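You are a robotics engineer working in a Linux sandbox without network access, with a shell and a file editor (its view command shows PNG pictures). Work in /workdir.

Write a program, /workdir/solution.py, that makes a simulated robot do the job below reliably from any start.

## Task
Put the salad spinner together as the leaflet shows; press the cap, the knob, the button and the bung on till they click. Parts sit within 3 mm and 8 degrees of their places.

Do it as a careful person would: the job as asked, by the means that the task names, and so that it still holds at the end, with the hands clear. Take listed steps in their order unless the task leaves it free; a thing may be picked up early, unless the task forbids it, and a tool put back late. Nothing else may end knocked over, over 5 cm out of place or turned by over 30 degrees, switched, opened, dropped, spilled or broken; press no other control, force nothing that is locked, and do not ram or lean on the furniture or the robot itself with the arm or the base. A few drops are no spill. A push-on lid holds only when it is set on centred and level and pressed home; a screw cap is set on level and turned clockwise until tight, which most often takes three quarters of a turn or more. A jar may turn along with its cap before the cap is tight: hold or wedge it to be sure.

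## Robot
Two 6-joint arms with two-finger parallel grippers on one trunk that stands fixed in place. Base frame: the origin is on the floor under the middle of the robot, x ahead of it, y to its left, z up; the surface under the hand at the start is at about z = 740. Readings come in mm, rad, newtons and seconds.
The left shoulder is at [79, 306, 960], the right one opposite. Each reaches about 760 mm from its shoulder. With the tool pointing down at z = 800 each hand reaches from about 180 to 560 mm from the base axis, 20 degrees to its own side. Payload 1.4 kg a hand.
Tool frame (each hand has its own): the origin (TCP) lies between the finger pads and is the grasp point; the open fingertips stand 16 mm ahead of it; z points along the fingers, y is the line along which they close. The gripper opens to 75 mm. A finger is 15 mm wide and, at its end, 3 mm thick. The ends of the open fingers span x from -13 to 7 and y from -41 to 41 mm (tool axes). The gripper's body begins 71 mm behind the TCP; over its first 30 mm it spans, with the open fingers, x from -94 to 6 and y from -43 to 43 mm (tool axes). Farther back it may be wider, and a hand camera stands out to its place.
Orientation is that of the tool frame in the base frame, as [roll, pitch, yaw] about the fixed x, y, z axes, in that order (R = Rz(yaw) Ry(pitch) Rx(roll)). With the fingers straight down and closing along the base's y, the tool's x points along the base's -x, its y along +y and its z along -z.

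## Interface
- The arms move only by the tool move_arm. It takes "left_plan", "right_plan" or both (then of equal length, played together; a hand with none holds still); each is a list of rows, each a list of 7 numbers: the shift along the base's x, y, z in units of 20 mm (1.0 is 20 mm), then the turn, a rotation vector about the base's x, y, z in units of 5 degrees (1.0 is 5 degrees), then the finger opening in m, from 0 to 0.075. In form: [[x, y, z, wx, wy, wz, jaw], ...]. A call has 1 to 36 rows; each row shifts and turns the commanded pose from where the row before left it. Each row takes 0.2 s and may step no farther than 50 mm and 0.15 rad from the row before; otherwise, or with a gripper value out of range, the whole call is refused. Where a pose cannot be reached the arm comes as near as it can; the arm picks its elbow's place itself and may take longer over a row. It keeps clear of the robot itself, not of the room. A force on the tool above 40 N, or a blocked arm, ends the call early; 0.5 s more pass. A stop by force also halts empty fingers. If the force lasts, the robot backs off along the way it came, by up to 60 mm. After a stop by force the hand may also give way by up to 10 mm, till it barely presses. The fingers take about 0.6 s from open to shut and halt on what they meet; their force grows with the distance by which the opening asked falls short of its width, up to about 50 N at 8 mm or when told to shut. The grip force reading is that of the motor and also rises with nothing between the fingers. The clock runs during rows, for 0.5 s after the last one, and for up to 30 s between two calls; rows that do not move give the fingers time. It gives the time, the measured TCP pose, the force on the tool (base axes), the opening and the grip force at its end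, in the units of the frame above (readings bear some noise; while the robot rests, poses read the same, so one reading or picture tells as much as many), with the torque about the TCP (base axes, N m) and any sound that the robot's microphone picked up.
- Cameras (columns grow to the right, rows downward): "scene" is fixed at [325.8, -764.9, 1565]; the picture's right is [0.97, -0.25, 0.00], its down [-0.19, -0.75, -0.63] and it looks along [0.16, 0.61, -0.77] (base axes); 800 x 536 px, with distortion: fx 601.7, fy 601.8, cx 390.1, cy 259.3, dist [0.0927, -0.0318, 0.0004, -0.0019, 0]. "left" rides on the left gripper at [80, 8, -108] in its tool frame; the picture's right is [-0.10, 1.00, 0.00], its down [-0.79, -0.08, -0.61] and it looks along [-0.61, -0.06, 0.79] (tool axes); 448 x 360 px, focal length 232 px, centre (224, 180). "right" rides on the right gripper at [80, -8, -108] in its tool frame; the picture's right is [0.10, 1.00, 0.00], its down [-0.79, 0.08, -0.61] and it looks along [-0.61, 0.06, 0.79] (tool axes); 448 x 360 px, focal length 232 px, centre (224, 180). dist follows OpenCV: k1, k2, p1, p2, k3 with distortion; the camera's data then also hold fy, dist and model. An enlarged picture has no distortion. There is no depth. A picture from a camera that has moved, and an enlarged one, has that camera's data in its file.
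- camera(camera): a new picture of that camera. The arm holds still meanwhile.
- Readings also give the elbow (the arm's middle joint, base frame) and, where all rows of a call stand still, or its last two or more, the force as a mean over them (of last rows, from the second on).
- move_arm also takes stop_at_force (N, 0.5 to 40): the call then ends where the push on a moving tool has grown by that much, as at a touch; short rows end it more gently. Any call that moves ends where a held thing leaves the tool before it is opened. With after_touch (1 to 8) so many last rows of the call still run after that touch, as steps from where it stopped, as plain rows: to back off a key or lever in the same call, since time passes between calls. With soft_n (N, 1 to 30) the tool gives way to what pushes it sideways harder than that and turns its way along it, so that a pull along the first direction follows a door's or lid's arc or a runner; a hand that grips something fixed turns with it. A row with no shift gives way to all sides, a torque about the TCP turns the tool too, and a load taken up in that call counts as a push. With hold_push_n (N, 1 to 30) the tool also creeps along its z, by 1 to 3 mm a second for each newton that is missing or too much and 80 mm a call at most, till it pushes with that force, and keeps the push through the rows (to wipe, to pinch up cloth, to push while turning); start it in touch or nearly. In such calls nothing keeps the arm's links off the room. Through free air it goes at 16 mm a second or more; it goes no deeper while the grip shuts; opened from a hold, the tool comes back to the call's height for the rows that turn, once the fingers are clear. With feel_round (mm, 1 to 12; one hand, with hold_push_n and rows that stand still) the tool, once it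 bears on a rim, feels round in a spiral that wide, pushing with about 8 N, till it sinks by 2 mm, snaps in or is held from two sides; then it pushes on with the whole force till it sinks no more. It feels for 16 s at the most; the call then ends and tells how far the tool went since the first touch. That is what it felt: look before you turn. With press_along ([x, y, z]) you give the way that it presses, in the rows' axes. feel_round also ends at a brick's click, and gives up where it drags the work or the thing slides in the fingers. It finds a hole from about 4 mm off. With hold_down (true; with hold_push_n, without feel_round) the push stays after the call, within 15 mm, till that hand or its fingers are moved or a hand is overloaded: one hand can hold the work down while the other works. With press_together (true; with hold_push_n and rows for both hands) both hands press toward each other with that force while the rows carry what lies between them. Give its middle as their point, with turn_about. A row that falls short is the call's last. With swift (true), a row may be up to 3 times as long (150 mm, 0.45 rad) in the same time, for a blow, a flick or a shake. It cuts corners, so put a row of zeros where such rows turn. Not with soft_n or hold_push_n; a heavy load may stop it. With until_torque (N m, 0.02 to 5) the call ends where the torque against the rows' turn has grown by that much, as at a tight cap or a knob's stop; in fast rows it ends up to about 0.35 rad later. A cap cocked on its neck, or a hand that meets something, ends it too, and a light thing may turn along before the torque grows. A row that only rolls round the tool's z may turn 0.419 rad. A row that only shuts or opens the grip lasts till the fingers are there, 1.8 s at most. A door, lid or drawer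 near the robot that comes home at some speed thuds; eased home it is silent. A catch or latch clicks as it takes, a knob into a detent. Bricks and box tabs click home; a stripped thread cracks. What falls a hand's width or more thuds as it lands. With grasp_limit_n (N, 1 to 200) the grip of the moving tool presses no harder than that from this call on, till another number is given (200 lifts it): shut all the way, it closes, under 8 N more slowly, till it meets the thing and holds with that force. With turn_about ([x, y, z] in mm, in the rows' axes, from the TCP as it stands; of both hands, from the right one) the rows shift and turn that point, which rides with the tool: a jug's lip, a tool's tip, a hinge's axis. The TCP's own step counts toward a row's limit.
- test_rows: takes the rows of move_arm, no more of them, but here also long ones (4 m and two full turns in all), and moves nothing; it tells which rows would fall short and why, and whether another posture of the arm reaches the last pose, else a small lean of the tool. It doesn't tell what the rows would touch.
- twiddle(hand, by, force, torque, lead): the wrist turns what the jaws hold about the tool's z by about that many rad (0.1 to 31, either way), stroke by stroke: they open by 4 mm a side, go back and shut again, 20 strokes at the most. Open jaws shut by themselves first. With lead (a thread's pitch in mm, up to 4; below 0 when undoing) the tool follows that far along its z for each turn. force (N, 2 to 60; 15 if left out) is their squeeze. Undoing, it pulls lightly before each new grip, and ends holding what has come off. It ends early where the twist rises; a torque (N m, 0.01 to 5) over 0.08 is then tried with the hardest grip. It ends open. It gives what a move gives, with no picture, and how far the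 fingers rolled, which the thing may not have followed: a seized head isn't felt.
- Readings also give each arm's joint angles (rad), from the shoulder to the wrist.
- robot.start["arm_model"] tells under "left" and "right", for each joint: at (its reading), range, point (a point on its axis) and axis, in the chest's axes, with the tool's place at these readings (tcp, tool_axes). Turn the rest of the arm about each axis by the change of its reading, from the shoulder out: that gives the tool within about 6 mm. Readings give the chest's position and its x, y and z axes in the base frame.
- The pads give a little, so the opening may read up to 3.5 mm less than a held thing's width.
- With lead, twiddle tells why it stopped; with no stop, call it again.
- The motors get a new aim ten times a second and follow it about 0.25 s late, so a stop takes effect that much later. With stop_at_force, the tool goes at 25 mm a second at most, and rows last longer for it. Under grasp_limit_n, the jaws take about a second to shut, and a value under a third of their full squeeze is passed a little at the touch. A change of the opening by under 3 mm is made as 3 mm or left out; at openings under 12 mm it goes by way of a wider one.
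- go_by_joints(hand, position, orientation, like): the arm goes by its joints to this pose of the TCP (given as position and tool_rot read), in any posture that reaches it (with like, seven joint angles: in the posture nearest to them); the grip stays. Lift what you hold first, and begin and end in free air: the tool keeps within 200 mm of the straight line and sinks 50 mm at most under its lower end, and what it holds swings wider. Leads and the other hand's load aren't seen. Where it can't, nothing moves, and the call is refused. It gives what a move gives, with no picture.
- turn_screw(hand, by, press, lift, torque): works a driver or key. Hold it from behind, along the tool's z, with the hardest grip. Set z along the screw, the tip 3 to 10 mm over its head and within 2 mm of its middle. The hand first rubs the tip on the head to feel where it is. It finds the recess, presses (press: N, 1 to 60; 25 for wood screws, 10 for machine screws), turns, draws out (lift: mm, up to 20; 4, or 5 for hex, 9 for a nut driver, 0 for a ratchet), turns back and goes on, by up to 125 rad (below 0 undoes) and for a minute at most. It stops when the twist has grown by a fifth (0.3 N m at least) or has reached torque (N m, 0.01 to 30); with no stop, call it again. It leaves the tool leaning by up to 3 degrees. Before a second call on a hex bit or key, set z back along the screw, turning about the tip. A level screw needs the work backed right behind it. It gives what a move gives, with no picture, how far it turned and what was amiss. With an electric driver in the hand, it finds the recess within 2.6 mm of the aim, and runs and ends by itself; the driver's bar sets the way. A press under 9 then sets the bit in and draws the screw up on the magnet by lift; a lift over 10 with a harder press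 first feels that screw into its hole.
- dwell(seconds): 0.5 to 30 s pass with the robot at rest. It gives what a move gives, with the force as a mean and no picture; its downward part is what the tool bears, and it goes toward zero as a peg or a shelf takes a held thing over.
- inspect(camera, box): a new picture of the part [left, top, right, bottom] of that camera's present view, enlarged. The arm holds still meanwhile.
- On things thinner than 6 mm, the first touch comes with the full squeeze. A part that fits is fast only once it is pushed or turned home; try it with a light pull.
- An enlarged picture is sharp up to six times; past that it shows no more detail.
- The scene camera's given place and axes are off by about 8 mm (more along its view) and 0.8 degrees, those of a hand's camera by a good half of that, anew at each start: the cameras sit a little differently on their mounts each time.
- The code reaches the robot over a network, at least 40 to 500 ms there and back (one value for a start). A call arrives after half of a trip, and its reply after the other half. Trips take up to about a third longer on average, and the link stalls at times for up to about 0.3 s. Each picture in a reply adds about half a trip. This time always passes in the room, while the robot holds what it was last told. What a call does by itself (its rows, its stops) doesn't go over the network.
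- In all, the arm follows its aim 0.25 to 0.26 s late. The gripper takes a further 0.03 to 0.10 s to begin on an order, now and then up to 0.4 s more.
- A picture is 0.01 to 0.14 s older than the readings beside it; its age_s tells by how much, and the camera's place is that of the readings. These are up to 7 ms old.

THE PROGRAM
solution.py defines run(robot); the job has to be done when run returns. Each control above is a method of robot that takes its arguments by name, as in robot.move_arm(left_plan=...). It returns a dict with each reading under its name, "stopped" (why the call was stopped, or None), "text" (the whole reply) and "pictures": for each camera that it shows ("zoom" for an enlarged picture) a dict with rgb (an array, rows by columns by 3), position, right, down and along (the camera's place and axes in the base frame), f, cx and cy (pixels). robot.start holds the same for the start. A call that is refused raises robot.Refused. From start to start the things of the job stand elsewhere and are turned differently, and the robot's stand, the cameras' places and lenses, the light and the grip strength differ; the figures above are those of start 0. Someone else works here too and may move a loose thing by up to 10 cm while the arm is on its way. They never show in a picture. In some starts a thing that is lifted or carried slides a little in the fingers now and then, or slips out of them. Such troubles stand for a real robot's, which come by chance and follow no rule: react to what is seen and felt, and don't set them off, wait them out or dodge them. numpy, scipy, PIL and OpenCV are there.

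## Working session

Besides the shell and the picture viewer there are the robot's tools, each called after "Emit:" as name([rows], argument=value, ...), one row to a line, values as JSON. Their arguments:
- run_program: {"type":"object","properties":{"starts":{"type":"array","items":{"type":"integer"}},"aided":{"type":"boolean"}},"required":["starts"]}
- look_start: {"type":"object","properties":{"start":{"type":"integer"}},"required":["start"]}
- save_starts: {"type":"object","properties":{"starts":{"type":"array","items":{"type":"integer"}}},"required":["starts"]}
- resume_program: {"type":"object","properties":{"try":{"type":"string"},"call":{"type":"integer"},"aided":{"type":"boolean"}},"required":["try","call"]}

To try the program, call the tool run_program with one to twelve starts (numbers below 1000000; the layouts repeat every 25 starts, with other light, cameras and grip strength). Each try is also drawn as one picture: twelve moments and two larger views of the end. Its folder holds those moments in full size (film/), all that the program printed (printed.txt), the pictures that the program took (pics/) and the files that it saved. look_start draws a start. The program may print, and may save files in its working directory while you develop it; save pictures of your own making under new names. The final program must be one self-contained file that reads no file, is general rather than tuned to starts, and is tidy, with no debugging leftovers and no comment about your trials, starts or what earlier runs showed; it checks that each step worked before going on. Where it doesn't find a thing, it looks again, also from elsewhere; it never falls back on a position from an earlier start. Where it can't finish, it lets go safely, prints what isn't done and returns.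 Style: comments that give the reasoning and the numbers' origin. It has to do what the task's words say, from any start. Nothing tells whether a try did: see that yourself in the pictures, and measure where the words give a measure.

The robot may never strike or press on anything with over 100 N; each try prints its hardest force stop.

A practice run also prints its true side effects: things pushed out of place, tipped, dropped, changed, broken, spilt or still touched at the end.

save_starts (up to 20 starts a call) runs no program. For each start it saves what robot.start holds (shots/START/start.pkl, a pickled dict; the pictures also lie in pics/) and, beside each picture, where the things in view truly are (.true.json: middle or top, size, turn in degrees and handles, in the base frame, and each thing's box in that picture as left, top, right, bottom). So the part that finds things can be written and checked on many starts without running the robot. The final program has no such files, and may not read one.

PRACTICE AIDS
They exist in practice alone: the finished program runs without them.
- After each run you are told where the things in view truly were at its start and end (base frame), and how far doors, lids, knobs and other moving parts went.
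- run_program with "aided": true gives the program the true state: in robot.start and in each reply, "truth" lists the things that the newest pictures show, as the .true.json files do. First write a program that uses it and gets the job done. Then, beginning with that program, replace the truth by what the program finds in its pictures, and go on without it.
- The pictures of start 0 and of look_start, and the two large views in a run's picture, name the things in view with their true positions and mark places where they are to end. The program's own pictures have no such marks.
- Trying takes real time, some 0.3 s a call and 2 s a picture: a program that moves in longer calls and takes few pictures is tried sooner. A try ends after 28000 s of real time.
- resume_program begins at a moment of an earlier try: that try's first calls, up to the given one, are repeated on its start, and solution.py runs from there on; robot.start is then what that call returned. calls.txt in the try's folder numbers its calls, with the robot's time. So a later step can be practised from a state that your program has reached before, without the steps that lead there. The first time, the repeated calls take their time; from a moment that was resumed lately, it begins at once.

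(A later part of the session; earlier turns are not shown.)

```bash
cd /workdir && cat src/80_handling.py
```

```text
# ======================================================================================
# Taking parts and fitting them
# ======================================================================================


class Seat:
    """Where a part goes: at `offset` on the pin, shaft or socket of `guide`.

    It first meets that guide `entry` mm above its seat and is clear of all at `rise`. It may
    be let go at any of `drops` above the seat, and slides down the rest of the way. If it has
    to be threaded onto something else on its way down, `upper` is its seat on that."""

    def __init__(self, part, guide, offset, entry, rise=None, drops=(0,), clicks=False, upper=None):
        self.part, self.guide, self.offset, self.upper = part, guide, pose(offset), upper
        self.entry, self.rise, self.drops, self.clicks = entry, rise or entry + 12, drops, clicks
        self.clicked = False

    @property
    def pose(self):
        return self.guide.pose @ self.offset

    def misfit(self):
        """How far the part is aside of the seat's axis and above the seat, and its slant."""
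        M = inverse(self.pose) @ self.part.pose
        return norm(M[:2, 3]), M[2, 3], tilt_of(M)

    @property
    def taken(self):
        """Whether the part sits here, well within the 3 mm and 8 degrees that the task allows."""
        aside, height, slant = self.misfit()
        return self.part.parent is self.guide and aside < 2.4 and abs(height) < 2 and slant < 5 * DEG

    def doubt(self):
        """The standard deviation of the part's place across the axis."""
        belief = self.part.belief
        J = belief.between(self.guide, self.part)[1]
        return np.sqrt(np.linalg.eigvalsh((J @ belief.cov @ J.T)[:2, :2]).max())


def leaflet(bench):
    """The seats in the leaflet's order. The heights are those at which the parts come to rest."""
    bowl, basket, plate, lid, sun, wheel, collar, knob, cap, plunger, button, bung = map(bench.part, (
        "bowl", "basket", "plate", "lid", "sun", "wheel", "collar", "knob", "cap", "plunger", "button", "bung"))
    planets = [part for part in bench.parts if part.kind == "planet"]
    return [
        Seat(basket, bowl, (0, 0, 12), 18, 103, (0, 4, 8)),
        Seat(plate, basket, (0, 0, 73), 5, 30),
        Seat(lid, bowl, (0, 0, 92.5), 7.5, 70, upper=Seat(lid, plate, (0, 0, 7.5), 58.5)),
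        Seat(sun, plate, (0, 0, 18.5), 55.5, drops=(2, 15, 30)),
        *[Seat(planet, lid, (*at, 11), 16, drops=(1, 4, 8)) for planet, at in zip(planets, PLANET_PINS)],
        Seat(wheel, plate, (0, 0, 18.5), 55.5, drops=(1, 4)),
        Seat(collar, plate, (0, 0, 55.5), 18.5, drops=(2, 6)),
        Seat(cap, plate, (0, 0, 65), 9, clicks=True),
        Seat(knob, wheel, (CRANK_X, 0, 25), 16, clicks=True),
        Seat(plunger, lid, (BRAKE_X, 0, 11), 14, drops=(2, 5)),
        Seat(button, lid, (BRAKE_X, 0, 17), 8, clicks=True),
        Seat(bung, lid, (BUNG_X, 0, 13), 6, clicks=True),
    ]


def take(bench, part, carry):
    """Picks the part up with the carry's grip, looking again as the hand comes nearer."""
    arm, grip = carry.arm, carry.grip
    bench.park(bench.other(arm))
    gap = min((9, 6.5, LEAST_GAP), key=lambda gap: carry.source.obstacles.crowding(
        part.pose @ carry.take, grip.width + 2 * gap, (0, 15)) - 0.2 * gap)
    arm.jaw = grip.width + 2 * gap
    over = max(put(part.pose, part.shape.cloud)[:, 2].max() + 30 - (part.pose @ carry.take)[2, 3], 25)
    over = min(np.linspace(over, 25, 4), key=lambda height: carry.source.obstacles.crowding(
        part.pose @ carry.take, arm.jaw, [height]) - 0.05 * height)
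    bench.travel(arm, arm.truly(lifted(arm, part.pose @ carry.take, over)))
    bench.take_bearings(bench.shoot(arm.camera), [part])
    if not bench.look_at([arm.camera, bench.scene], [part], part.middle, part.shape.size + 14):
        part.lose()
        raise Trouble(f"the {part.name} is not where it was")
    goal = part.pose @ carry.take
    if not np.isfinite(strain(arm, goal)) or carry.source.obstacles.gaps(goal, hand_pieces(round(arm.jaw))).min() < -1.5:
        raise Trouble(f"the {part.name} lies otherwise than it seemed, and needs another grip")
    bench.glide(arm, raised(goal, 11))
    if not bench.look_at([arm.camera], [part], part.middle, part.shape.size + 8):
        part.lose()
        raise Trouble(f"the {part.name} is not between the fingers")
    bench.glide(arm, raised(part.pose @ carry.take, 4), 6)
    bench.glide(arm, part.pose @ carry.take, 4, within=1.0, tries=4)
    DEV.note("at grasp, off", step_to(part.pose @ carry.take, arm.pose) / spread(1, 1))  # dev
    # The fingers centre the part between them; along them it stays where it was seen.
    held = inverse(carry.take)
    centre = put(inverse(arm.pose) @ part.pose @ carry.take, PAD) - PAD
    held[[0, 2], 3] += centre[[0, 2]]
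    bench.set_jaw(arm, 0)
    if abs(arm.width - grip.width + 1) > 3 or arm.width < 0.8:  # the pads give by a mm or so
        bench.set_jaw(arm, max(grip.width, arm.width) + 2 * LEAST_GAP)
        bench.lift(arm, over)
        part.loosen()
        raise Trouble(f"the fingers did not get the {part.name}")
    part.reset(held, spread((1.2, 0.4, 1.2), (1.5, 3, 1.5)), arm)
    arm.load = part
    bench.lift(arm, carry.source.rise - 3, 8)
    check_load(bench, arm)
    DEV.note("in hand", step_to(part.local, inverse(carry.take)) / spread(1, 1))  # dev
    if (put(part.local @ carry.take, PAD) - PAD)[2] > 5:
        raise Trouble(f"the {part.name} has slid to the fingertips")


def check_load(bench, arm):
    """Measures how the part sits in the fingers; on the way it may have slid."""
    part = arm.load
    part.loosen(0.7)
    view = bench.shoot(arm.camera, part.middle, part.shape.size + 14)
    if not bench.measure(view, part):
        part.loosen(2.5)
        if not bench.measure(view, part) + len(bench.look_at([bench.scene], [part], part.middle, part.shape.size + 25)):
            raise Trouble(f"the {part.name} is not to be seen in the fingers")


def put_by(bench, arm, goal):
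    """Sets the held part down on the table or a board, in this pose."""
    part = arm.load
    with contextlib.suppress(Trouble):
        bench.park(bench.other(arm))
    bench.travel(arm, arm.truly(lifted(arm, goal @ inverse(part.local), 22)))
    bench.take_bearings(bench.shoot(arm.camera), [part])
    with contextlib.suppress(Trouble):  # it has to be set down in any case
        check_load(bench, arm)
    tool = goal @ inverse(part.local)
    # If the part has slid up, the fingertips would reach the table before it does.
    tool = raised(tool, max(0, 1 - bench.obstacles(bench.parts).gaps(tool, hand_pieces(round(arm.width)))[1, :4].min()))
    bench.glide(arm, raised(tool, 5), 6)
    bench.glide(arm, raised(tool, -1), 3, within=1.5, tries=2)  # the joints give, so a mm too far is a soft touch
    arm.load = None
    part.attach(None)
    bench.set_jaw(arm, arm.width + 2 * LEAST_GAP + 1)
    part.doubt(spread(2, 3))
    bench.lift(arm, 30)
    if bench.look_at([arm.camera], [part], part.middle, part.shape.size + 15):
        settle(bench, part)
    else:
        part.lose()


class Fitting:
    """One go at setting the held part on its seat."""

    def __init__(self, bench, seat, carry):
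        self.bench, self.seat, self.carry, self.arm, self.part = bench, seat, carry, carry.arm, seat.part
        self.cameras, self.clicks = [self.arm.camera, bench.scene], bench.clicks

    @property
    def height(self):
        return self.seat.misfit()[1]

    @property
    def clicked(self):
        return self.bench.clicks > self.clicks

    def tool(self, height):
        """The tool's pose with the part at this height, turned about its axis as was planned."""
        return raised(self.seat.pose @ self.carry.leave @ inverse(self.carry.take) @ inverse(self.part.local), height)

    def look(self):
        """Measures the part and its guide from all cameras at hand; gives what was seen."""
        seat, lid = self.seat, self.bench.part("lid")
        things = list(dict.fromkeys(([lid] if lid.parent else []) + [seat.guide, self.part]))
        mouth = (self.part.middle + put(seat.pose, UP * seat.entry)) / 2 if self.arm.load else self.part.middle
        seen = self.bench.look_at(self.cameras, things, mouth, self.part.shape.size + 18)
        DEV.at("seen", seat)  # dev
        return seen

    def call_helper(self):
        """Brings the other hand's camera round, to look across this one's line of sight. From
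        30 degrees above, both rims and walls show."""
        helper, part = self.bench.other(self.arm), self.part
        sight, points = unit(part.middle - self.arm.camera.pose[:3, 3]), part.shape.cloud[::7] * 1.05
        points = put(part.pose, np.r_[points, points[points[:, 2] < 5] - 4 * UP])  # its foot matters most
        if helper.camera not in self.cameras and self.bench.bring_camera(helper, points, 30 * DEG, part, [sight]):
            self.cameras.append(helper.camera)

    def steer(self, height, pace=4):
        """Moves the part towards this height on its seat's axis. Gives the step asked of the
        tool, less what it went: the joints' springs hold that much more than before."""
        part, T, before = self.part.pose, self.seat.pose, self.arm.read
        turn = np.cross(part[:3, 2], T[:3, 2])
        if norm(turn) < 1.0 * DEG:  # the wrist's friction would swallow so small a turn
            turn[:] = 0
        step = lever(self.arm.pose[:3, 3] - part[:3, 3]) @ np.r_[put(T, UP * height) - part[:3, 3], turn]
        self.bench.nudge(self.arm, step, pace)
        DEV.at(f"steer {height:.1f}", self.seat)  # dev
        return step - step_to(self.arm.read, before)

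    def push(self, goal, force, stride):
        """Goes down the axis in strides until the part is at the goal height, clicks or pushes
        back with this force. Gives the stored step, whose reverse takes the push off."""
        stored = np.zeros(6)
        for _ in range(30):
            # The springs take about a mm for each newton, which tells a push even where friction hides it.
            if self.height < goal or self.arm.force[2] > force or stored[2] < -force or self.clicked:
                break
            stored += self.steer(max(self.height - stride, goal - 0.7))
        return stored

    def ease(self):
        """Takes the push off."""
        for _ in range(4):
            if self.arm.force[2] > 3.5:
                self.bench.nudge(self.arm, UP * np.clip(self.arm.force[2] / 2.5, 1.5, 6))

    def jostled(self):
        """Looks again after a touch, which may have moved the part in the fingers, or the work."""
        self.part.loosen(0.5)
        self.seat.guide.loosen(0.4)
        self.look()

    def let_go_height(self):
        """The least height at which the hand is clear of the work, as the part now sits in it."""
        obstacles, width = self.bench.obstacles([self.part]), self.carry.grip.width
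        for height in np.arange(self.seat.drops[0], self.seat.drops[-1] + 2.5):
            tool = self.tool(height)
            if np.isfinite(strain(self.arm, tool)) and all(
                    obstacles.gaps(tool, hand_pieces(round(opening))).min() > (0.5 if height < self.seat.drops[-1] else -0.5)
                    for opening in (width, width + 2 * LEAST_GAP - 1)):
                return max(height, self.carry.drop)
        raise Trouble(f"the {self.part.name} has to be gripped anew")

    def approach(self):
        """Brings the part over its seat, stopping above all else to see that nothing has moved."""
        bench, seat, arm, part = self.bench, self.seat, self.arm, self.part
        top = bench.obstacles([part]).points[:, 2].max()
        high = max(seat.rise, top + 10 - seat.pose[2, 3])
        bench.travel(arm, arm.truly(lifted(arm, self.tool(0), high)))
        check_work(bench, self.cameras)
        check_load(bench, arm)
        self.let_go_height()
        if norm(step_to(self.tool(high), arm.pose)[:2]) > 20:
            bench.travel(arm, arm.truly(lifted(arm, self.tool(0), high)))
        self.steer(self.height)
        self.look()

    def enter(self):
        """Feeds the part onto its guide."""
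        seat, bench = self.seat, self.bench
        inside = max(seat.entry - 5, 1.5)
        for attempt in range(5):
            stored = self.push(seat.entry + 5, 7, 20 if self.part.shape.large else 12)
            if self.height > seat.entry + 7:  # it has met something on the way down
                bench.nudge(self.arm, UP * 4 - stored[:3])
                self.jostled()
                self.steer(self.height)
                continue
            self.look()
            if attempt or seat.doubt() > 0.4:
                self.call_helper()
                self.look()
            self.steer(seat.entry + 2.5)
            if len(self.look() & {self.part, seat.guide}) < 2 and seat.doubt() > 0.7:
                raise Trouble(f"the {self.part.name} or its place is not to be seen")
            for _ in range(3):
                if seat.misfit()[0] > 0.8:
                    self.steer(seat.entry + 2)
            stored = self.push(inside, 7, 2)
            if (self.height > inside or seat.misfit()[0] > 1.5) and not self.clicked:
                self.jostled()
                if seat.clicks and seat.misfit()[0] < 0.7:  # a tight fit resists from the first
                    stored += self.push(inside, 14, 2)
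                    self.jostled()
                if self.height > seat.entry - 2 and attempt % 2:
                    bench.nudge(self.arm, -stored)
                    bench.drive(self.arm, [self.arm.read], hold_push_n=5, feel_round=3, press_along=[0, 0, -1])
                    stored[:] = 0
                    self.jostled()
            if self.clicked or self.height < seat.entry - 2.5 and seat.misfit()[0] < 2:
                return
            DEV.note("ENTRY FAILED")  # dev
            bench.nudge(self.arm, UP * 4 - stored[:3])
        raise Trouble(f"the {self.part.name} does not go onto its place")

    def lower(self):
        """Takes the part down its guide, to where it is to be let go."""
        goal = self.let_go_height() + 1
        for attempt in range(3):
            if attempt:  # it has caught on something
                DEV.note("CAUGHT")  # dev
                self.steer(min(self.height + 6, self.seat.entry + 2))
                self.steer(self.height)
            self.push(goal, 7, 7)
            if self.height < goal and self.arm.force[2] < 4.5:
                return
            self.ease()
            self.jostled()
            if self.height < goal + 1:
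                return
        if self.height > self.seat.entry - 5:
            raise Trouble(f"the {self.part.name} does not go down to its place")

    def press_home(self):
        """The clicks come at about 10 N; 25 N leaves room under the 40 N at which the arm backs off."""
        for _ in range(2):
            self.push(-7, 25, 2.5)
            self.ease()
            if self.clicked:
                self.seat.clicked = True
                return
            self.jostled()

    def press_on_top(self):
        """Presses a part that stands on its place, but has not clicked, with the shut fingertips."""
        bench, arm, part = self.bench, self.arm, self.part
        bench.lift(arm, 15)
        bench.set_jaw(arm, 0)
        corners = put(arm.pose, hand_pieces(0)[0].corners)
        tip = corners[corners[:, 2] < corners[:, 2].min() + 2].mean(0)
        goal = pose(put(part.pose, UP * part.shape.height) - tip) @ arm.pose
        bench.glide(arm, raised(goal, 8))
        bench.glide(arm, raised(goal, 1), 4, within=1.0, tries=3)
        part.attach(arm)  # it goes down with the fingers
        try:
            self.press_home()
        finally:
            part.attach(self.seat.guide)
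        bench.lift(arm, 25)
        bench.set_jaw(arm, 40)

    def check(self, drop):
        """Sees where the part has come to rest, having been let go so far above its seat."""
        seat, part = self.seat, self.part
        spin = about(2, yaw_of(inverse(seat.pose) @ part.pose))
        seat.guide.loosen(0.4)
        part.known = True
        # It sits on its seat, or has stuck on the way down, or hangs askew.
        for height, aside, up, slant in (0, 0.4, 1.5, 0.7), (drop / 2, 1.5, 3 + drop / 3, 4), (drop, 3, 4, 15):
            part.reset(raised(seat.offset, height) @ spin, spread((aside, aside, up), (slant, slant, 3)), seat.guide)
            seen = part in self.look()
            if seen and seat.taken:
                part.reset(seat.offset @ about(2, yaw_of(part.local)), spread(0.35, (0.5, 0.5, 1)), seat.guide)
                if seat.upper:  # the shaft now stands in the middle of the lid's hole, with 0.7 mm of play
                    seat.upper.guide.doubt(spread((1.5, 1.5, 0), 0))
                    M, J = self.bench.belief.between(part, seat.upper.guide)
                    self.bench.belief.learn(J[:2], np.eye(2) / 0.4 ** 2, -M[:2, 3] / 0.4 ** 2)
                return
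            self.call_helper()
        if not seen:
            part.lose()
        raise Trouble(f"the {part.name} has not come to rest in its place")

    def run(self):
        bench, seat, arm, carry = self.bench, self.seat, self.arm, self.carry
        try:
            self.approach()
            for self.seat in filter(None, (seat.upper, seat)):
                self.enter()
            checkpoint(bench, "on_" + self.part.kind)  # dev
            if seat.clicks:
                self.press_home()
            else:
                self.lower()
        except Trouble:
            self.seat = seat
            if arm.load and self.height < seat.rise and seat.misfit()[0] < 15:
                self.steer(seat.rise)
            if arm.load or seat.misfit()[0] > 6:
                raise
        # It has been let go on its guide, or has slipped out right over it.
        drop, arm.load = max(self.height, 0), None
        self.part.attach(seat.guide)
        bench.set_jaw(arm, carry.grip.width + 2 * LEAST_GAP - 1)
        with contextlib.suppress(Trouble):
            bench.lift(arm, max(seat.rise - drop + 5, 15))
        if seat.clicks and not seat.clicked and self.part in self.look() and seat.misfit()[0] < 2.5:
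            self.press_on_top()
        self.check(drop)
        if seat.clicks and not seat.clicked:
            print(f"The {self.part.name} is pressed home, but no click was heard.")
```

```bash
cd /workdir && cat src/70_finding.py src/75_searching.py; cat dev/devtools.py dev/lg.sh dev/build.py
```

```text
# ======================================================================================
# Finding the boards and the parts: colour gives a clue, outline and edges give the pose
# ======================================================================================

COLOURS = {"bowl": "white", "lid": "white", "plate": "white", "basket": "green", "wheel": "green",
           "knob": "red", "button": "blue", "planet": "orange", "sun": "yellow", "bung": "yellow",
           "cap": "white", "collar": "grey", "plunger": "black"}
DULL = "white", "grey", "black"  # the hands and the other parts show these too
CELL = 2.0  # mm to a cell of the table's map
MAP = np.moveaxis(np.mgrid[200:800:CELL, -800:800:CELL, 0:1][..., 0], 0, -1)  # all that is in reach
# Outline and edges each score 1 at the most. A stain or a shadow may pass for a small part up to
# 1.35; nothing else comes near a large one, though its own shadow takes some of its outline.
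SURE_SMALL, SURE_LARGE = 1.4, 1.2


def ramp(x, low, high):
    return np.clip((x - low) / (high - low), 0, 1)


@functools.lru_cache(3)
def colours_in(view):
    """For each colour, how far each pixel has it. Tints are logarithms of ratios, which shade
    changes little, and are taken against the wood, which cancels the camera's cast."""
    red, green, blue = np.log(cv2.GaussianBlur(view.rgb.astype(np.float32), (0, 0), 0.7) + 10).transpose(2, 0, 1)
    tints = np.dstack([red - green, green - blue, green])
    wood = np.all(np.abs(tints - (0.22, 0.46, 5)) < (0.14, 0.16, 1), axis=2)
    wood = np.median(tints[wood], axis=0) if wood.mean() > 0.05 else (0.22, 0.44, np.median(green))
    redder, yellower, lighter = (tints - np.float32(wood)).transpose(2, 0, 1)
    neutral = 1 - ramp(np.abs(redder - 0.55 * yellower), 0.12, 0.25)
    crimson = ramp(0.45 * redder - yellower, 0.17, 0.32)
    return {
        "green": ramp(-redder, 0.15, 0.35) * ramp(yellower, -0.25, -0.1),
        "yellow": ramp(yellower - 2 * redder, 0.12, 0.35) * ramp(redder, -0.15, -0.05),
        "orange": ramp(redder - 0.5 * np.clip(yellower, 0, 0.35), 0.08, 0.18) * (1 - crimson),
        "red": ramp(redder, 0.2, 0.4) * crimson,
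        "blue": ramp(-yellower, 0.42, 0.6),
        "white": ramp(-yellower, 0.05, 0.18) * ramp(yellower, -0.55, -0.42) * ramp(lighter, -0.9, -0.5) * neutral,
        "grey": ramp(-yellower - 0.12 * lighter, 0.08, 0.2) * ramp(yellower, -0.55, -0.42) * neutral,
        "black": ramp(-lighter - 2 * yellower, 1.0, 1.5) * ramp(yellower, -0.55, -0.42),
        "wood": ramp(yellower, -0.2, -0.12) * ramp(-yellower, -0.4, -0.25) * neutral,
        "board": lighter - 2 * redder,  # the boards are paler than the table
    }


def paint(canvas, pixels):
    cv2.fillConvexPoly(canvas, cv2.convexHull(np.int32(pixels * 16)), 1, cv2.LINE_8, 4)


def unexplained(bench, view, colour):
    """Which pixels are not accounted for by known things that may show this colour."""
    things = [(part.pose, part.shape.hulls) for part in bench.parts
              if part.known and (colour in DULL or COLOURS[part.kind] == colour)]
    if colour in DULL:
        for arm in bench.arms:
            own = view.camera is arm.camera
            things.append((arm.pose, [piece.corners for piece in hand_pieces(round(arm.width))[:5 if own else None]]))
            things += [(T, [ARM_LINK.corners]) for T in links_at(arm.side, arm.q)[1:3] if not own]
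    covered, back = np.zeros(view.rgb.shape[:2], np.uint8), inverse(view.camera.pose)
    for T, hulls in things:
        for hull in hulls:
            points = put(back @ T, hull)
            if points[:, 2].min() > 5:
                u = view.pixels(points)
                paint(covered, (u[:, None] + 2.5 * view.f / points[:, 2:, None] * SPINS[::6, :2, 0]).reshape(-1, 2))
    return np.float32(1 - covered)


def mapped(view, image, height):
    """The image laid out on the table's map, as if all in it were at this height."""
    back = inverse(view.camera.pose)
    K = np.array([[view.f, 0, view.centre[0]], [0, view.f, view.centre[1]], [0, 0, 1]])
    H = np.c_[CELL * back[:3, 1], CELL * back[:3, 0], put(back, MAP[0, 0] + UP * height)]
    ahead = put(back, MAP + UP * height)[..., 2] > 20
    return cv2.warpPerspective(image, K @ H, MAP.shape[1::-1], flags=cv2.INTER_LINEAR | cv2.WARP_INVERSE_MAP) * ahead


def clues(bench, view, kind):
    """The points where a patch of the part's colour and size stands out, the likeliest first."""
    shape, colour = SHAPES[kind], COLOURS[kind]
    height, cells = BOARD_Z + shape.height / 2, shape.size / CELL
    free, tints = unexplained(bench, view, colour), colours_in(view)
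    # The leaflet's drawings and the cloths have the colours too, but neither wood nor parts around them.
    ground = np.maximum(tints["wood"], 1 - unexplained(bench, view, "white"))
    patch, ground, valid = (mapped(view, image * free, height) for image in (tints[colour], ground, 1))
    inner, outer, ground, around = (cv2.GaussianBlur(image, (0, 0), share * cells) for image, share in
                                    ((patch, 0.45), (patch, 1.2), (ground, 1.2), (valid, 1.2)))
    score = (inner - outer / (around + 0.1)) * ramp(ground / (around + 0.01), 0.25, 0.55) * bench.in_area(MAP)
    peaks = (score > 0.13) & (score == cv2.dilate(score, np.ones((int(2 * cells) | 1,) * 2, np.uint8)))
    return (MAP[peaks] + UP * height)[np.argsort(-score[peaks])]


def attitudes(kind):
    """The ways a part may be turned: a large one stands upright, a small one may lie any way."""
    if SHAPES[kind].large:
        return SPINS[:None if kind in LEAFLET_YAW else 1, :3, :3]
    n = np.arange(150) + 0.5  # evenly over the sphere, some 16 degrees apart
    z, turn = 1 - n / 75, n * np.pi * (3 - np.sqrt(5))
    axes = np.c_[np.sqrt(1 - z * z) * np.cos(turn), np.sqrt(1 - z * z) * np.sin(turn), z]
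    return np.array([towards(axis) for axis in [UP, *axes[axes[:, 2] > (-0.1 if kind in REVERSIBLE else -2)]]])


def best_spins(view, shape, T):
    """The three turns of T about its axis that lay the shape's edges on most contrast."""
    def contrast(T):
        M = inverse(view.camera.pose) @ T
        points = put(M, shape.edges(inverse(M)[:3, 3], 3)[0])
        u = np.int32(view.pixels(points[view.shows(points)]) + 0.5)
        return view.contrast[u[:, 1], u[:, 0]].sum() / len(points)
    return sorted(T @ SPINS, key=contrast)[:-4:-1]


class Sighting:
    """The likeliest pose of a part of this kind near a clue, and its score."""

    def __init__(self, bench, view, kind, point):
        self.view, self.kind, self.shape, self.score, self.pose = view, kind, SHAPES[kind], 0.0, None
        self.eye, self.back = view.camera.pose, inverse(view.camera.pose)
        centre = put(self.back, point)
        if not view.shows(centre):
            return
        # The outlines are compared on a small canvas, with 20 pixels to the part's size.
        self.scale, self.origin = 20 / self.shape.size * centre[2] / view.f, view.pixels(centre)
        free, colour = unexplained(bench, view, COLOURS[kind]), colours_in(view)[COLOURS[kind]]
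        warp = np.c_[np.eye(2) * self.scale, 56 - self.origin * self.scale]
        self.free, self.colour = (cv2.warpAffine(cv2.GaussianBlur(image, (0, 0), 0.4 / self.scale), warp, (113, 113))
                                  for image in (free, free * colour))
        # The part's middle is on the line of sight, where that passes half its height above the ground.
        line = self.behind(self.origin, np.arange(900, TABLE_Z, -1.0))
        ground = bench.obstacles(bench.parts).floor(line) if self.shape.large else bench.ground(line)
        self.ground = TABLE_Z if kind == "bowl" else ground[np.argmax(line[:, 2] - self.shape.middle[2] <= ground)]
        hidden, guesses = bench.cover(view.camera), []
        for R in attitudes(kind):
            overlap, shift = self.overlap(self.resting(R, self.origin), 20)
            guesses.append((overlap, len(guesses), self.resting(R, self.origin + shift / self.scale)))
        if self.shape.large:
            tried = [T for _, _, T in guesses]
            if kind in LEAFLET_YAW:  # only the edges tell the yaw
                rough = Fit(view, self.shape, self.back @ tried[0], self.doubt(3), nothing_hidden)
                tried = best_spins(view, self.shape, self.eye @ rough.pose)
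        else:
            tried = [guesses[0][2]]
            for overlap, _, T in sorted(guesses, reverse=True):
                if overlap > max(0.4, max(guesses)[0] - 0.2) and len(tried) < 8 and all(
                        T[:3, 2] @ other[:3, 2] < np.cos(24 * DEG) for other in tried[1:]):
                    tried.append(T)
        if max(guesses)[0] < 0.4:
            return
        for T in tried:
            level = tilt_of(T) < 2 * DEG and not self.shape.large
            fit = Fit(view, self.shape, self.back @ T, self.doubt(0.7 if level else 3 if self.shape.large else 10),
                      lambda points: hidden(self.eye[:3, 3], put(self.eye, points)), starts=1)
            T = self.eye @ fit.pose
            # Most parts stand upright, so that reading wins a near tie.
            score = fit.match * (fit.count >= 14) + self.overlap(T, 1)[0] + 0.05 * level + 0.03 * T[2, 2]
            DEV.hyp(kind, T, fit, score)  # dev
            if score > self.score:
                self.score, self.pose = score, T

    def doubt(self, tilt):
        """The covariance of a guess, in the camera's axes."""
        return (A := both(self.back[:3, :3]) @ lever(-self.shape.middle)) @ np.diag(
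            spread((0.2 * self.shape.size,) * 2 + (5,), (tilt, tilt, max(tilt, 5))) ** 2) @ A.T

    def behind(self, pixel, heights):
        """The points at these heights on the pixel's line of sight."""
        ray = self.eye[:3, :3] @ np.r_[(pixel - self.view.centre) / self.view.f, 1]
        return self.eye[:3, 3] + np.multiply.outer(heights - self.eye[2, 3], ray / ray[2])

    def resting(self, R, pixel):
        """The pose in this attitude that rests on the ground with its middle behind the pixel."""
        low = ((self.shape.cloud - self.shape.middle) @ R[2]).min()
        return pose(self.behind(pixel, self.ground - low) - R @ self.shape.middle, R)

    def overlap(self, T, slack):
        """How well the outline at T covers the colour and no more, at its best shift."""
        inside = np.zeros((113 - 2 * slack,) * 2, np.uint8)
        for hull in self.shape.hulls:
            paint(inside, (self.view.pixels(put(self.back @ T, hull)) - self.origin) * self.scale + 56 - slack)
        rim = cv2.dilate(inside, cv2.getStructuringElement(cv2.MORPH_ELLIPSE, (13, 13))) - inside
        covered, seen, spilt = (cv2.matchTemplate(image, np.float32(mask), cv2.TM_CCORR) for image, mask in
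                                ((self.colour, inside), (self.free, inside), (self.colour, rim)))
        share = covered / (np.maximum(seen, 0.7 * inside.sum()) + spilt + 1)
        _, best, _, at = cv2.minMaxLoc(share)
        return best, np.array(at) - slack


def settle(bench, part):
    """Learns from the part's lying on something: how high it is, and whether it stands level."""
    T, J = part.frame()
    points = put(T, part.shape.cloud)
    lowest = points[points[:, 2].argmin()]
    foot = (points[points[:, 2] < lowest[2] + 4][::3, None] + 3 * SPINS[::9, :3, 0]).reshape(-1, 3)
    if part.shape.large:
        under = bench.obstacles(bench.parts).floor(foot) if part.kind != "bowl" else np.array([TABLE_Z])
    else:
        under = bench.ground(foot)
    flat = np.ptp(under) < 0.5
    # Across an edge a part may stand tilted; if it looks level all the same, it is on the upper
    # or the lower side, whichever has most of its foot.
    if tilt_of(T) < (10 if flat else 3.5) * DEG:
        miss = np.r_[0, 0, np.median(under) - T[2, 3], np.cross(T[:3, 2], UP)]
        sure = flat or part.shape.large and np.mean(under == under.max()) > 0.7
        sigma = spread((np.inf, np.inf, 0.3 if sure else 3.5), (0.15, 0.15, np.inf) if sure else (1.5, 1.5, np.inf))
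    else:
        J = lever(lowest - T[:3, 3]) @ J
        miss = np.r_[0, 0, under.mean() - lowest[2], 0, 0, 0]
        sigma = spread((np.inf, np.inf, 1 + np.ptp(under) / 2), np.inf)
        part.doubt(spread(1, 2 if part.shape.large else 4))  # one view may mistake a tilt
    bench.belief.learn(J, np.diag(sigma ** -2), miss / sigma ** 2)


def spot(bench, view, parts):
    """Looks for these parts in a view, and takes an enlarged picture of each clue."""
    for kind in COLOURS:
        if not any(part.kind == kind and not part.known for part in parts):
            continue
        for point in clues(bench, view, kind)[:6]:
            large = SHAPES[kind].large
            # Parts of one colour are told apart by their shapes.
            rivals = {part.kind: part for part in parts if not part.known and part.shape.large == large
                      and (COLOURS[part.kind] == COLOURS[kind] or {COLOURS[part.kind], COLOURS[kind]} <= set(DULL))}
            if kind not in rivals:
                break
            close = bench.shoot(view.camera, point, SHAPES[kind].size + 25)
            best = max((Sighting(bench, close, rival, point) for rival in rivals), key=lambda sighting: sighting.score)
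            DEV.sighted(bench, close, kind, point, best)  # dev
            if best.score > (SURE_LARGE if large else SURE_SMALL):
                part = rivals[best.kind]
                part.reset(best.pose, spread(30, 8))
                part.known = bench.measure(close, part)
                if part.known and (part.kind == "bowl" or bench.boards[0].known):
                    settle(bench, part)


def board_slopes(bench, view):
    """How the wood gets paler along x and along y of the map; last, where the view shows that."""
    free = unexplained(bench, view, "white") * colours_in(view)["wood"]
    shade = cv2.GaussianBlur(mapped(view, colours_in(view)["board"], BOARD_Z), (0, 0), 1.2)
    valid = cv2.erode(mapped(view, free, BOARD_Z), np.ones((3, 3)))
    return np.array([np.tanh(cv2.Sobel(shade, -1, i, 1 - i) / 0.25) * valid for i in (0, 1)] + [valid])


def find_boards(bench, slopes):
    """One board lies to either side of the bowl; each is paler than the table along its four edges."""
    offsets = MAP - bench.part("bowl").pose[:3, 3]
    for board, side in zip(bench.boards, (1, -1)):
        options = []
        for turn in about(2, np.arange(-8, 9, 1.0) * DEG):
            shape = np.zeros((241, 241), np.uint8)
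            paint(shape, put(turn, np.array(BOARD.lines)[:, 0])[:, 1::-1] / CELL + 120)
            score = sum(cv2.filter2D(slopes[i] / (slopes[2] + 0.5), -1, cv2.Sobel(np.float32(shape), -1, i, 1 - i) / 8,
                                     borderType=cv2.BORDER_CONSTANT) for i in (0, 1))
            # The bowl stands on the table, so the board begins beyond its foot.
            score[(side * offsets[..., 1] < BOARD_HALF[1] + 55) | (norm(offsets[..., :2]) > 480)] = 0
            options.append((score.max(), len(options), pose(MAP.reshape(-1, 3)[score.argmax()] + UP * BOARD_Z) @ turn))
        DEV.note("board", max(options)[0] * CELL / (4 * BOARD_HALF.sum()), max(options)[2][:3, 3])  # dev
        board.reset(max(options)[2], spread((3, 3, 0.1), (0.05, 0.05, 0.8)))
        board.known = True

# ======================================================================================
# Looking round
# ======================================================================================


def survey(bench):
    """Finds the boards and the parts, and learns on the way how the arms differ from their readings."""
    large = [part for part in bench.parts if part.shape.large]
    for arm in bench.arms:
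        bench.park(arm)
    view = bench.shoot(bench.scene)
    spot(bench, view, large)
    slopes = board_slopes(bench, view)
    for arm in bench.arms:
        base = ARM_BASE[arm.side]
        near = sorted((part.middle for part in large if part.known), key=lambda middle: norm(middle - base))
        aim = np.mean(near[:2] or [(450, base[1] / 2, BOARD_Z)], axis=0)
        checks = 0
        # Four postures that between them turn every joint: (heading, lean, distance, opening).
        for heading, lean, far, opening in (0, 5, 340, 75), (45, 20, 300, 40), (-40, 10, 320, 75), (10, 42, 330, 55):
            T = leaning(np.arctan2(*(aim - base)[1::-1]) + np.sign(base[1]) * heading * DEG, lean * DEG)
            eye = T @ arm.camera.local
            T[:3, 3] = aim - eye[:3, 3] - far * unit(eye[:3, :3] @ [0, -0.2, 1])  # just over the fingers
            T[2, 3], arm.jaw = max(T[2, 3], 910), opening  # 70 mm above the tallest part
            if np.isfinite(strain(arm, T)):
                with contextlib.suppress(Trouble):
                    bench.travel(arm, T)
            if checks < 3:
                checks += bench.check_fingers(arm)
            view = bench.shoot(arm.camera)
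            if bench.take_bearings(view):
                slopes += board_slopes(bench, view)
            spot(bench, view, large)
        bench.park(arm)
    if not search(bench, large):
        raise Trouble("not all of the large parts are to be seen")
    find_boards(bench, slopes)
    view = bench.shoot(bench.scene)
    for thing in bench.boards + large:
        bench.measure(view, thing)
    for part in large:
        settle(bench, part)
    search(bench, bench.parts)  # what is not found now may show once the large parts are gone


def search(bench, parts):
    """Looks for those of the parts that are not known; tells whether all have been found.

    The cameras first look from where they are. Then a hand takes its camera to wherever the
    table has been seen least, beginning near where a lost part was last."""
    grid = MAP[::12, ::12].reshape(-1, 3)
    grid = grid[bench.in_area(grid)]
    grid[:, 2] = bench.ground(grid) + 8
    unseen = np.ones(len(grid))
    for part in parts:
        if not part.known and part.pose[2, 3]:
            unseen += 12 * np.exp(-0.5 * (norm(grid[:, :2] - part.middle[:2]) / 80) ** 2)
    neighbours = norm(grid[:, None] - grid) < 70

    def look(view, worth):
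        spot(bench, view, parts)
        eye = view.camera.pose
        seen = view.shows(put(inverse(eye), grid), 12) & ~bench.cover(view.camera)(eye[:3, 3], grid)
        # Under half a pixel to the mm, a small part is easily missed.
        unseen[seen] *= 1 - worth * ramp(view.f / norm(grid[seen] - eye[:3, 3]), 0.25, 0.6)

    for arm in bench.arms:
        if not all(part.known for part in parts) and bench.in_area(arm.pose[:3, 3]):
            look(bench.shoot(arm.camera), 0.6)
    for turn in range(12):
        if all(part.known for part in parts):
            return True
        if turn % 6 == 0:
            for arm in bench.arms:
                bench.park(arm)
            view = bench.shoot(bench.scene)
            bench.take_bearings(view)
            look(view, 0.8)
            continue
        patch = neighbours[np.argmax(neighbours @ unseen ** 2)]
        patch &= unseen > 0.5 * unseen[patch].max()
        for arm in sorted(bench.arms, key=lambda arm: norm(grid[patch].mean(0) - ARM_BASE[arm.side])):
            bench.park(bench.other(arm))
            if view := bench.bring_camera(arm, grid[patch], 70 * DEG):
                look(view, 0.85)
                break
        unseen[patch] *= 0.5
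    return all(part.known for part in parts)


def check_work(bench, cameras):
    """Makes sure of where the bowl is, with all that is on it: someone may have moved it."""
    bowl = bench.part("bowl")
    work = [part for part in bench.parts if part.shape.large and part.rides_on(bowl)][::-1]
    views = []
    for camera in cameras:
        views.append(bench.shoot(camera))
        if sum(bench.measure(views[-1], part) for part in work):
            return
    DEV.note("WORK MOVED?")  # dev
    for view in views:
        before = bench.belief.cov.copy()
        bowl.doubt(spread((40, 40, 0.2), (0.2, 0.2, 20)))
        fit = max((bench.fit(view, part) for part in work), key=lambda fit: fit.match * fit.good)
        if fit.good and fit.match > 0.6:
            bench.belief.learn(fit.J, fit.info, fit.pull)
            for part in work[::-1]:
                if part.kind in LEAFLET_YAW:
                    part.local = inverse(part.parent.pose) @ best_spins(view, part.shape, part.pose)[0]
                    part.doubt(spread(0, (0, 0, 5)))
                bench.measure(view, part)
            return
        bench.belief.cov = before
    raise Trouble("the bowl is not to be seen")
"""development helpers, exec'd into the program's namespace"""
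import time, pickle, os, sys, json
np.set_printoptions(precision=2, suppress=True, linewidth=170)
TRUE={'spinner bowl':'bowl','spinner basket':'basket','drive plate':'plate','spinner lid':'lid','small gear':'sun','planet gear':'planet','crank wheel':'wheel','spacer collar':'collar','brake plunger':'plunger','centre cap':'cap','crank knob':'knob','brake button':'button','bung':'bung','basket board':'board','gear board':'board'}
def overlay(view, items, scale=2, im=None):
    if im is None: im=cv2.resize(view.rgb,None,fx=scale,fy=scale,interpolation=cv2.INTER_CUBIC)[...,::-1].copy()
    for u,col in items:
        for p in (u+.5)*scale-.5: cv2.circle(im,(int(p[0]*16),int(p[1]*16)),15,col,-1,cv2.LINE_AA,4)
    return im
class Dev:
    def __init__(s): s.f=None; s.n=0; s.t=0; s.view=None; s.t0=time.time(); s.keep=True; s.quiet=False; s.last=None
    def note(s,*a):
        if s.quiet: return
        if s.f is None: s.f=open('log.txt','a',buffering=1)
        print(f'[{s.n} {s.t:.0f}s r{time.time()-s.t0:.0f}]',*a,file=s.f)
    def asked(s,b,control,args,r):
        s.flush(); s.n+=1; s.t=r.get('time',s.t); s.last=r; s.bench=b
        if r.get('truth'): s.newest=r['truth']
        for p in r.get('pictures',{}).values(): s.pic=p
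        if control=='test_rows' and 'every row' not in r['text']: s.note('test',r['text'][:200])
        if control=='move_arm':
            for side in('left','right'):
                if side+'_plan' in args:
                    o={k:v for k,v in args.items() if 'plan' not in k}; pl=np.array(args[side+'_plan']); d=pl[:,:3].sum(0)*20
                    extra=[l for l in r['text'].split('\n') if not l.startswith(('time','left_','right_','chest')) and l!=r['stopped'] and 'truth' not in l[:20] and 'pics/' not in l and 'joints allow' not in l]
                    s.note('move',side[0],len(pl),d,'->',np.array(r[side+'_position']),'F',np.array(r[side+'_contact_force']),'w',r[side+'_width'],r[side+'_finger_force'],*[f'{k}={v}' for k,v in o.items() if k!='press_along'],(r['stopped'] or '').split(';')[0],*extra)
    def fitted(s,b,view,thing,fit):
        if s.quiet: return
        if view is not s.view: s.flush(); s.view=view; s.items=[]; s.names=[]; s.vn=getattr(view,'n',s.n); s.recs=[]; s.vpic=getattr(view,'pic',None) or s.pic
        name=thing.name if thing else 'fingers'
        if fit.count:
            u=fit.sample(fit.pose,5)[0]; s.items.append((u,(255,0,255) if fit.good else (0,0,255)))
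            d=both(view.camera.pose[:3,:3])@step_to(fit.pose,fit.guess)
            s.note(f'  fit {view.camera.name} px{fit.px:.1f} {name} m{fit.match:.2f} n{fit.count} s{fit.surprise:.1f}',getattr(fit,'loose','ok') if fit.good else 'BAD','d',d[:3],d[3:]/DEG)
        else: s.note(f'  fit {view.camera.name} {name} not visible')
        s.names.append(f'{name} {fit.match:.2f}')
        s.recs.append(dict(kind=thing.kind if thing else None,guess=fit.guess,cov=fit.cov,pose=fit.pose,good=fit.good,match=fit.match,count=fit.count,
            held=bool(thing and isinstance(thing.parent,Arm)),cam=view.camera.pose,parts=[(p.kind,p.pose,p is thing) for p in b.parts if p.known],arms=[(a.side,a.pose,a.width,a.q) for a in b.arms]))
    def hyp(s,kind,T,fit,score):
        if getattr(s,'verbose',0): print('    hyp',kind,T[:3,3],T[:3,2],f'm{fit.match:.2f} n{fit.count} sc{score:.2f}')
    def sighted(s,b,view,kind,point,best):
        s.note('clue',view.camera.name,kind,point,'->',best.kind,round(best.score,2),*([] if best.pose is None else [best.pose[:3,3],f'tilt {tilt_of(best.pose)/DEG:.0f}']))
        s.sight=getattr(s,'sight',[])+[(view,kind,point,best)]; s.sight=s.sight[-40 if s.quiet else -1:]
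        if best.score<=SURE_SMALL and not s.quiet:
            os.makedirs('v',exist_ok=True); cv2.imwrite(f'v/{s.n:04d}x.jpg',view.rgb[...,::-1],[1,85])
    def flush(s):
        if s.view is None: return
        im=overlay(s.view,s.items,2 if s.view.extent[0]<500 else 1.4); cv2.putText(im,f'{s.vn} '+', '.join(s.names),(4,18),0,.55,(0,255,255),1,cv2.LINE_AA)
        os.makedirs('v',exist_ok=True); cv2.imwrite(f'v/{s.vn:04d}{s.view.camera.name[0]}.jpg',im,[1,80])
        if s.keep:
            pic=dict(s.vpic); pic['rgb']=cv2.imencode('.jpg',pic['rgb'],[1,96,cv2.IMWRITE_JPEG_SAMPLING_FACTOR,0x111111])[1]
            pickle.dump((s.view.camera.name,pic,s.recs),open(f'v/{s.vn:04d}.pkl','wb'))
        s.view=None
    def snap(s,b,camera,point=None,radius=None,tag=''):
        v=b.shoot(camera,point,radius); os.makedirs('v',exist_ok=True); cv2.imwrite(f'v/{s.n:04d}{tag}.jpg',v.rgb[...,::-1],[1,90]); return v
def true_pose(t):
    c=np.array(t['centre'],float); k=TRUE[t['name']]
    if k=='board': return pose([c[0],c[1],748],rotation([0,0,(t['yaw']+90)*DEG]))
    return pose([c[0],c[1],t['foot_top_z'][0] if not t['tilt'] else c[2]-t['size'][2]/2],rotation([0,0,t.get('yaw',0)*DEG]))
def seed_from_truth(b,truth):
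    for t in truth:
        k=TRUE.get(t['name'])
        if not k: continue
        T=true_pose(t); same=[p for p in b.parts+b.boards if p.kind==k]
        if any(p.known and norm(p.pose[:2,3]-T[:2,3])<15 for p in same): continue
        free=[p for p in same if not p.known]
        if free:
            free[0].reset(T,spread((3,3,.15),(.1,.1,2)) if not t['tilt'] else spread(3,(20,20,1))); free[0].known=True
DEV=Dev()
_vi=View.__init__
def _view_init(v,camera,picture): _vi(v,camera,picture); v.n=DEV.n; v.pic=picture
View.__init__=_view_init
class _P(pickle.Pickler):
    def persistent_id(s,o):
        if o is s.robot: return 'robot'
        if o is BOARD: return 'BOARD'
        for k,v in SHAPES.items():
            if o is v: return 'shape:'+k
        if isinstance(o,type) and globals().get(o.__name__) is o and o.__module__==Bench.__module__: return 'class:'+o.__name__
class _U(pickle.Unpickler):
    def persistent_load(s,p):
        if p=='robot': return s.robot
        if p=='BOARD': return BOARD
        k,n=p.split(':'); return SHAPES[n] if k=='shape' else globals()[n]
def checkpoint(b,tag,extra=None):
    os.makedirs('ck',exist_ok=True)
    with open(f'ck/{DEV.n:04d}_{tag}.pkl','wb') as f:
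        p=_P(f); p.robot=b.robot; p.dump((b,DEV.n,extra))
def restore(robot,path):
    import glob
    with open(sorted(glob.glob('/workdir/runs/'+path))[0],'rb') as f:
        u=_U(f); u.robot=robot; b,DEV.n,extra=u.load()
    return b,extra
def truth_of(kind):
    return [(t['centre'],t.get('tilt'),t.get('foot_top_z')) for t in getattr(DEV,'newest',[]) if TRUE.get(t['name'])==kind]
def _at(tag,seat):
    M=inverse(seat.pose)@seat.part.pose
    DEV.note(' ',tag,'at',seat.pose[:3,:3]@M[:3,3],f'slant {tilt_of(M)/DEG:.1f} doubt {seat.doubt():.2f}')
DEV.at=_at
RESUME=None
def _planned(part,c,target):
    T=c.source.pose@c.take; U=c.target.pose@c.leave
    DEV.note('=====',part.name,'' if c.target is target else f'REST {c.target.pose[:3,3]} t{tilt_of(c.target.pose)/DEG:.0f}',c.arm.side,'from',part.middle.round(),f't{tilt_of(part.pose)/DEG:.0f} lean {180-tilt_of(T)/DEG:.0f}>{180-tilt_of(U)/DEG:.0f} w {c.grip.width} drop {c.drop} cost {c.cost:.1f}/{c.total:.1f}')
DEV.planned=_planned
def _truth(b,part=None):
    if part is None: DEV.note('FOUND',*[f"{p.kind}{p.middle.round()}t{tilt_of(p.pose)/DEG:.0f}" if p.known else p.kind+' MISSING' for p in b.parts+b.boards])
    else: DEV.note('truth',truth_of(part.kind),truth_of('bowl'))
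DEV.truth=_truth
#!/bin/bash
# lg.sh run from to [width]: log lines by call number
d=$(ls -d /workdir/runs/$1* | tail -1); awk -v a=$2 -v b=$3 '{n=substr($1,2)+0; if(n>=a&&n<=b) print}' $d/log.txt | sed -E 's/^\[([0-9]+) [^]]*\]/\1/; s/ +/ /g; s/\[ /[/g; s/ \]/]/g; s/([0-9]\.[0-9])[0-9]/\1/g; s/ $//' | cut -c1-${4:-170}
"""python3 dev/build.py [extra.py]  -> solution.py (development build);  --final strips dev lines"""
import sys,glob,re
final='--final' in sys.argv; extra=[a for a in sys.argv[1:] if a.endswith('.py')]
src=''.join(open(f).read()+'\n' for f in sorted(glob.glob('/workdir/src/*.py')))
src=re.sub(r'\n{4,}','\n\n\n',src).rstrip()+'\n'
if final: src=''.join(l for l in src.splitlines(True) if not l.rstrip().endswith('# dev'))
else: src+='\n\n'+open('/workdir/dev/devtools.py').read()+''.join('\n'+open(f).read() for f in extra)
out='/workdir/tmp/lib.py' if '--lib' in sys.argv else '/workdir/solution.py'
open(out,'w').write(src); compile(src,out,'exec'); print(out,src.count('\n'),'lines')
```

```bash
cd /workdir && grep -n heard runs/023_start7*/log.txt | cut -c1-260; echo; dev/lg.sh 023_start76 0 9999 150 | grep -E "=====|TROUBLE|hindr|WORK|ENTRY|CAUGHT|at grasp"; cat runs/023_start76/printed.txt; tail -3 runs/023_start76/log.txt | cut -c1-200
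```

```text
runs/023_start76/log.txt:1299:[732 954s r1240] move l 3 [-3.99  4.32 -6.35] -> [454.5  37.  916.7] F [-3.7  1.5 10.2] w 22.8 56.9  heard: snap
runs/023_start76/log.txt:1460:[832 1076s r1524] move r 2 [-3.9  -1.61 -3.94] -> [437.8  16.  902. ] F [-5.6 -6.  13.5] w 21.4 56.9  heard: snap
runs/023_start76/log.txt:1615:[923 1189s r1723] move l 1 [ 0.2   0.49 -2.5 ] -> [462.8 112.2 881.9] F [ 0.1 -0.8 12.7] w 28.7 57.0  heard: snap
runs/023_start77/log.txt:1264:[611 861s r1224] move l 2 [-3.68  3.38 -6.11] -> [407.5 -11.5 911.4] F [-1.9  2.5  7.6] w 22.7 56.8  heard: snap
runs/023_start77/log.txt:1414:[697 987s r1453] move l 2 [ 0.22 -0.14 -1.1 ] -> [378.1 -36.3 917.1] F [-5.5 -0.7 14.9] w 21.4 57.3  heard: snap
runs/023_start77/log.txt:1791:[880 1236s r2041] move l 1 [0. 0. 0.] -> [411.5  61.7 875. ] F [ 2.  -0.2  3.1] w 28.8 57.3 hold_push_n=5 feel_round=3 stopped in row 1 (left hand): it sank and bears again, or is held from two sides the left tool went since the f
runs/023_start77/log.txt:2021:[994 1393s r2393] move l 2 [-0.82  1.17 -4.21] -> [399.8 -85.1 878.9] F [-4.   1.2 11.8] w 11.6 57.0  heard: snap

112 hindrance here 28.0586048943653 ['sun', 'planet', 'planet', 'knob', 'cap', 'plunger']
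112 hindrance [454.9 4.4 740.] 4.75283454659344
112 hindrance [454.9 49.4 740.] 4.16974689214396
112 hindrance [454.9 79.4 740.] 4.70635473797005
112 hindrance [409.9 4.4 740.] 5.11948221332474
112 hindrance [409.9 49.4 740.] 4.44188071183091
112 hindrance [409.9 79.4 740.] 4.66090458146586
123 at grasp, off [-0.2 -0.0 0.0 -0.1 -0.0 -0.0]
136 ===== basket left from [581. 383. 786.] t0 lean 15>15 w 18 drop 0.0 cost 0.6/0.6
148 at grasp, off [1.2 -0.0 0.8 -0.1 -0.0 0.1]
182 ===== plate left from [425. 259. 785.] t0 lean 20>20 w 12 drop 0.0 cost 0.2/0.2
192 at grasp, off [-0.5 -0.0 0.5 -0.0 0.2 0.2]
217 CAUGHT
224 ===== lid right from [568. -281. 761.] t0 lean 30>30 w 5 drop 0.0 cost 0.5/0.5
235 at grasp, off [-0.2 0.5 0.0 -0.0 0.0 0.0]
288 ===== sun right from [614. -111. 758.] t0 lean 35>35 w 18.8 drop 2.0 cost 1.0/1.0
302 at grasp, off [1.1 0.3 0.5 -0.1 -0.1 0.1]
390 ===== planet right from [425. -89. 757.] t0 lean 35>35 w 14 drop 1.0 cost 3.0/3.0
399 at grasp, off [-0.0 -0.2 0.1 0.1 -0.0 -0.0]
434 ENTRY FAILED
459 ===== planet left from [495. -115. 757.] t0 lean 40>40 w 14 drop 1.0 cost 1.1/1.1
473 at grasp, off [1.6 -1.3 3.8 -0.3 -0.3 0.2]
476 TROUBLE the fingers did not get the planet
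476 ===== planet right from [497. -116. 758.] t0 lean 45>45 w 14 drop 1.0 cost 1.8/1.8
487 at grasp, off [-0.2 0.0 -0.0 -0.1 0.4 0.1]
526 ===== planet right from [570. -124. 757.] t0 lean 40>40 w 14 drop 1.0 cost 0.6/0.6
540 at grasp, off [0.9 0.3 1.0 0.1 -0.0 -0.3]
543 TROUBLE the fingers did not get the planet
543 ===== planet right from [570. -124. 757.] t0 lean 35>35 w 14 drop 1.0 cost 0.7/0.7
552 at grasp, off [-0.2 -0.1 0.1 -0. 0.2 -0.1]
583 ===== wheel right from [384. -323. 769.] t0 lean 30>30 w 24 drop 1.0 cost 0.9/0.9
593 at grasp, off [-0.0 0.6 0.5 0.0 0.0 -0.1]
635 ===== collar right from [431. -205. 753.] t0 lean 30>30 w 22 drop 6.0 cost 1.8/1.8
649 at grasp, off [0.3 0.7 0.4 0.0 -0.2 0.0]
684 ===== cap left from [370. -138. 755.] t0 lean 25>25 w 24 drop 0.0 cost 0.9/0.9
696 at grasp, off [-0.1 0.4 0.1 0.1 0.2 -0.0]
738 ===== knob REST [364.3 -96.4 759.4] t90 left from [633. 164. 753.] t97 lean 25>30 w 22.8 drop 0.0 cost 2.1/9.3
745 TROUBLE the knob lies otherwise than it seemed, and needs another grip
745 ===== knob REST [364.3 -96.4 759.4] t90 left from [633. 164. 753.] t100 lean 31>40 w 22.8 drop 0.0 cost 6.0/13.1
757 at grasp, off [-1.0 0.1 0.5 0.1 0.8 0.0]
770 ===== knob right from [382. -121. 760.] t91 lean 36>55 w 22.8 drop 0.0 cost 1.1/1.1
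784 at grasp, off [1.5 0.0 1.1 0.0 -0.1 -0.0]
838 ===== plunger left from [617. 75. 752.] t0 lean 40>40 w 12 drop 5.0 cost 2.5/2.5
852 at grasp, off [-1.6 1.1 -3.3 -0. 0.3 0.2]
882 ===== button left from [446. 431. 759.] t0 lean 20>20 w 30 drop 0.0 cost 0.4/0.4
894 at grasp, off [-2.9 -0.1 -1.8 0.1 0.6 -0.3]
928 ===== bung left from [360. 464. 758.] t1 lean 14>15 w 12.6 drop 0.0 cost 1.3/1.3
940 at grasp, off [0.9 0.4 1.1 0.0 -0.2 -0.2]
Fitting the planet: the fingers did not get the planet.
Fitting the planet: the fingers did not get the planet.
Fitting the knob: the knob lies otherwise than it seemed, and needs another grip.
The bung is pressed home, but no click was heard.
Not fitted: bung.
[1063 1327s r2167] truth [([455.0, -26.0, 857.0], 0, [846.0, 869.0])] [([458.0, 45.0, 790.0], 0, [740.0, 840.0])]
[1065 1336s r2172] move l 28 [-375.23  616.65   96.88] -> [  71.9  579.9 1011.2] F [-0.2  1.8  1.8] w 39.9 0.0 
[1067 1341s r2175] move r 24 [-331.92 -387.49   56.46] -> [  89.6 -545.1 1005.1] F [ 0.6 -2.   1.8] w 74.9 0.0 
```

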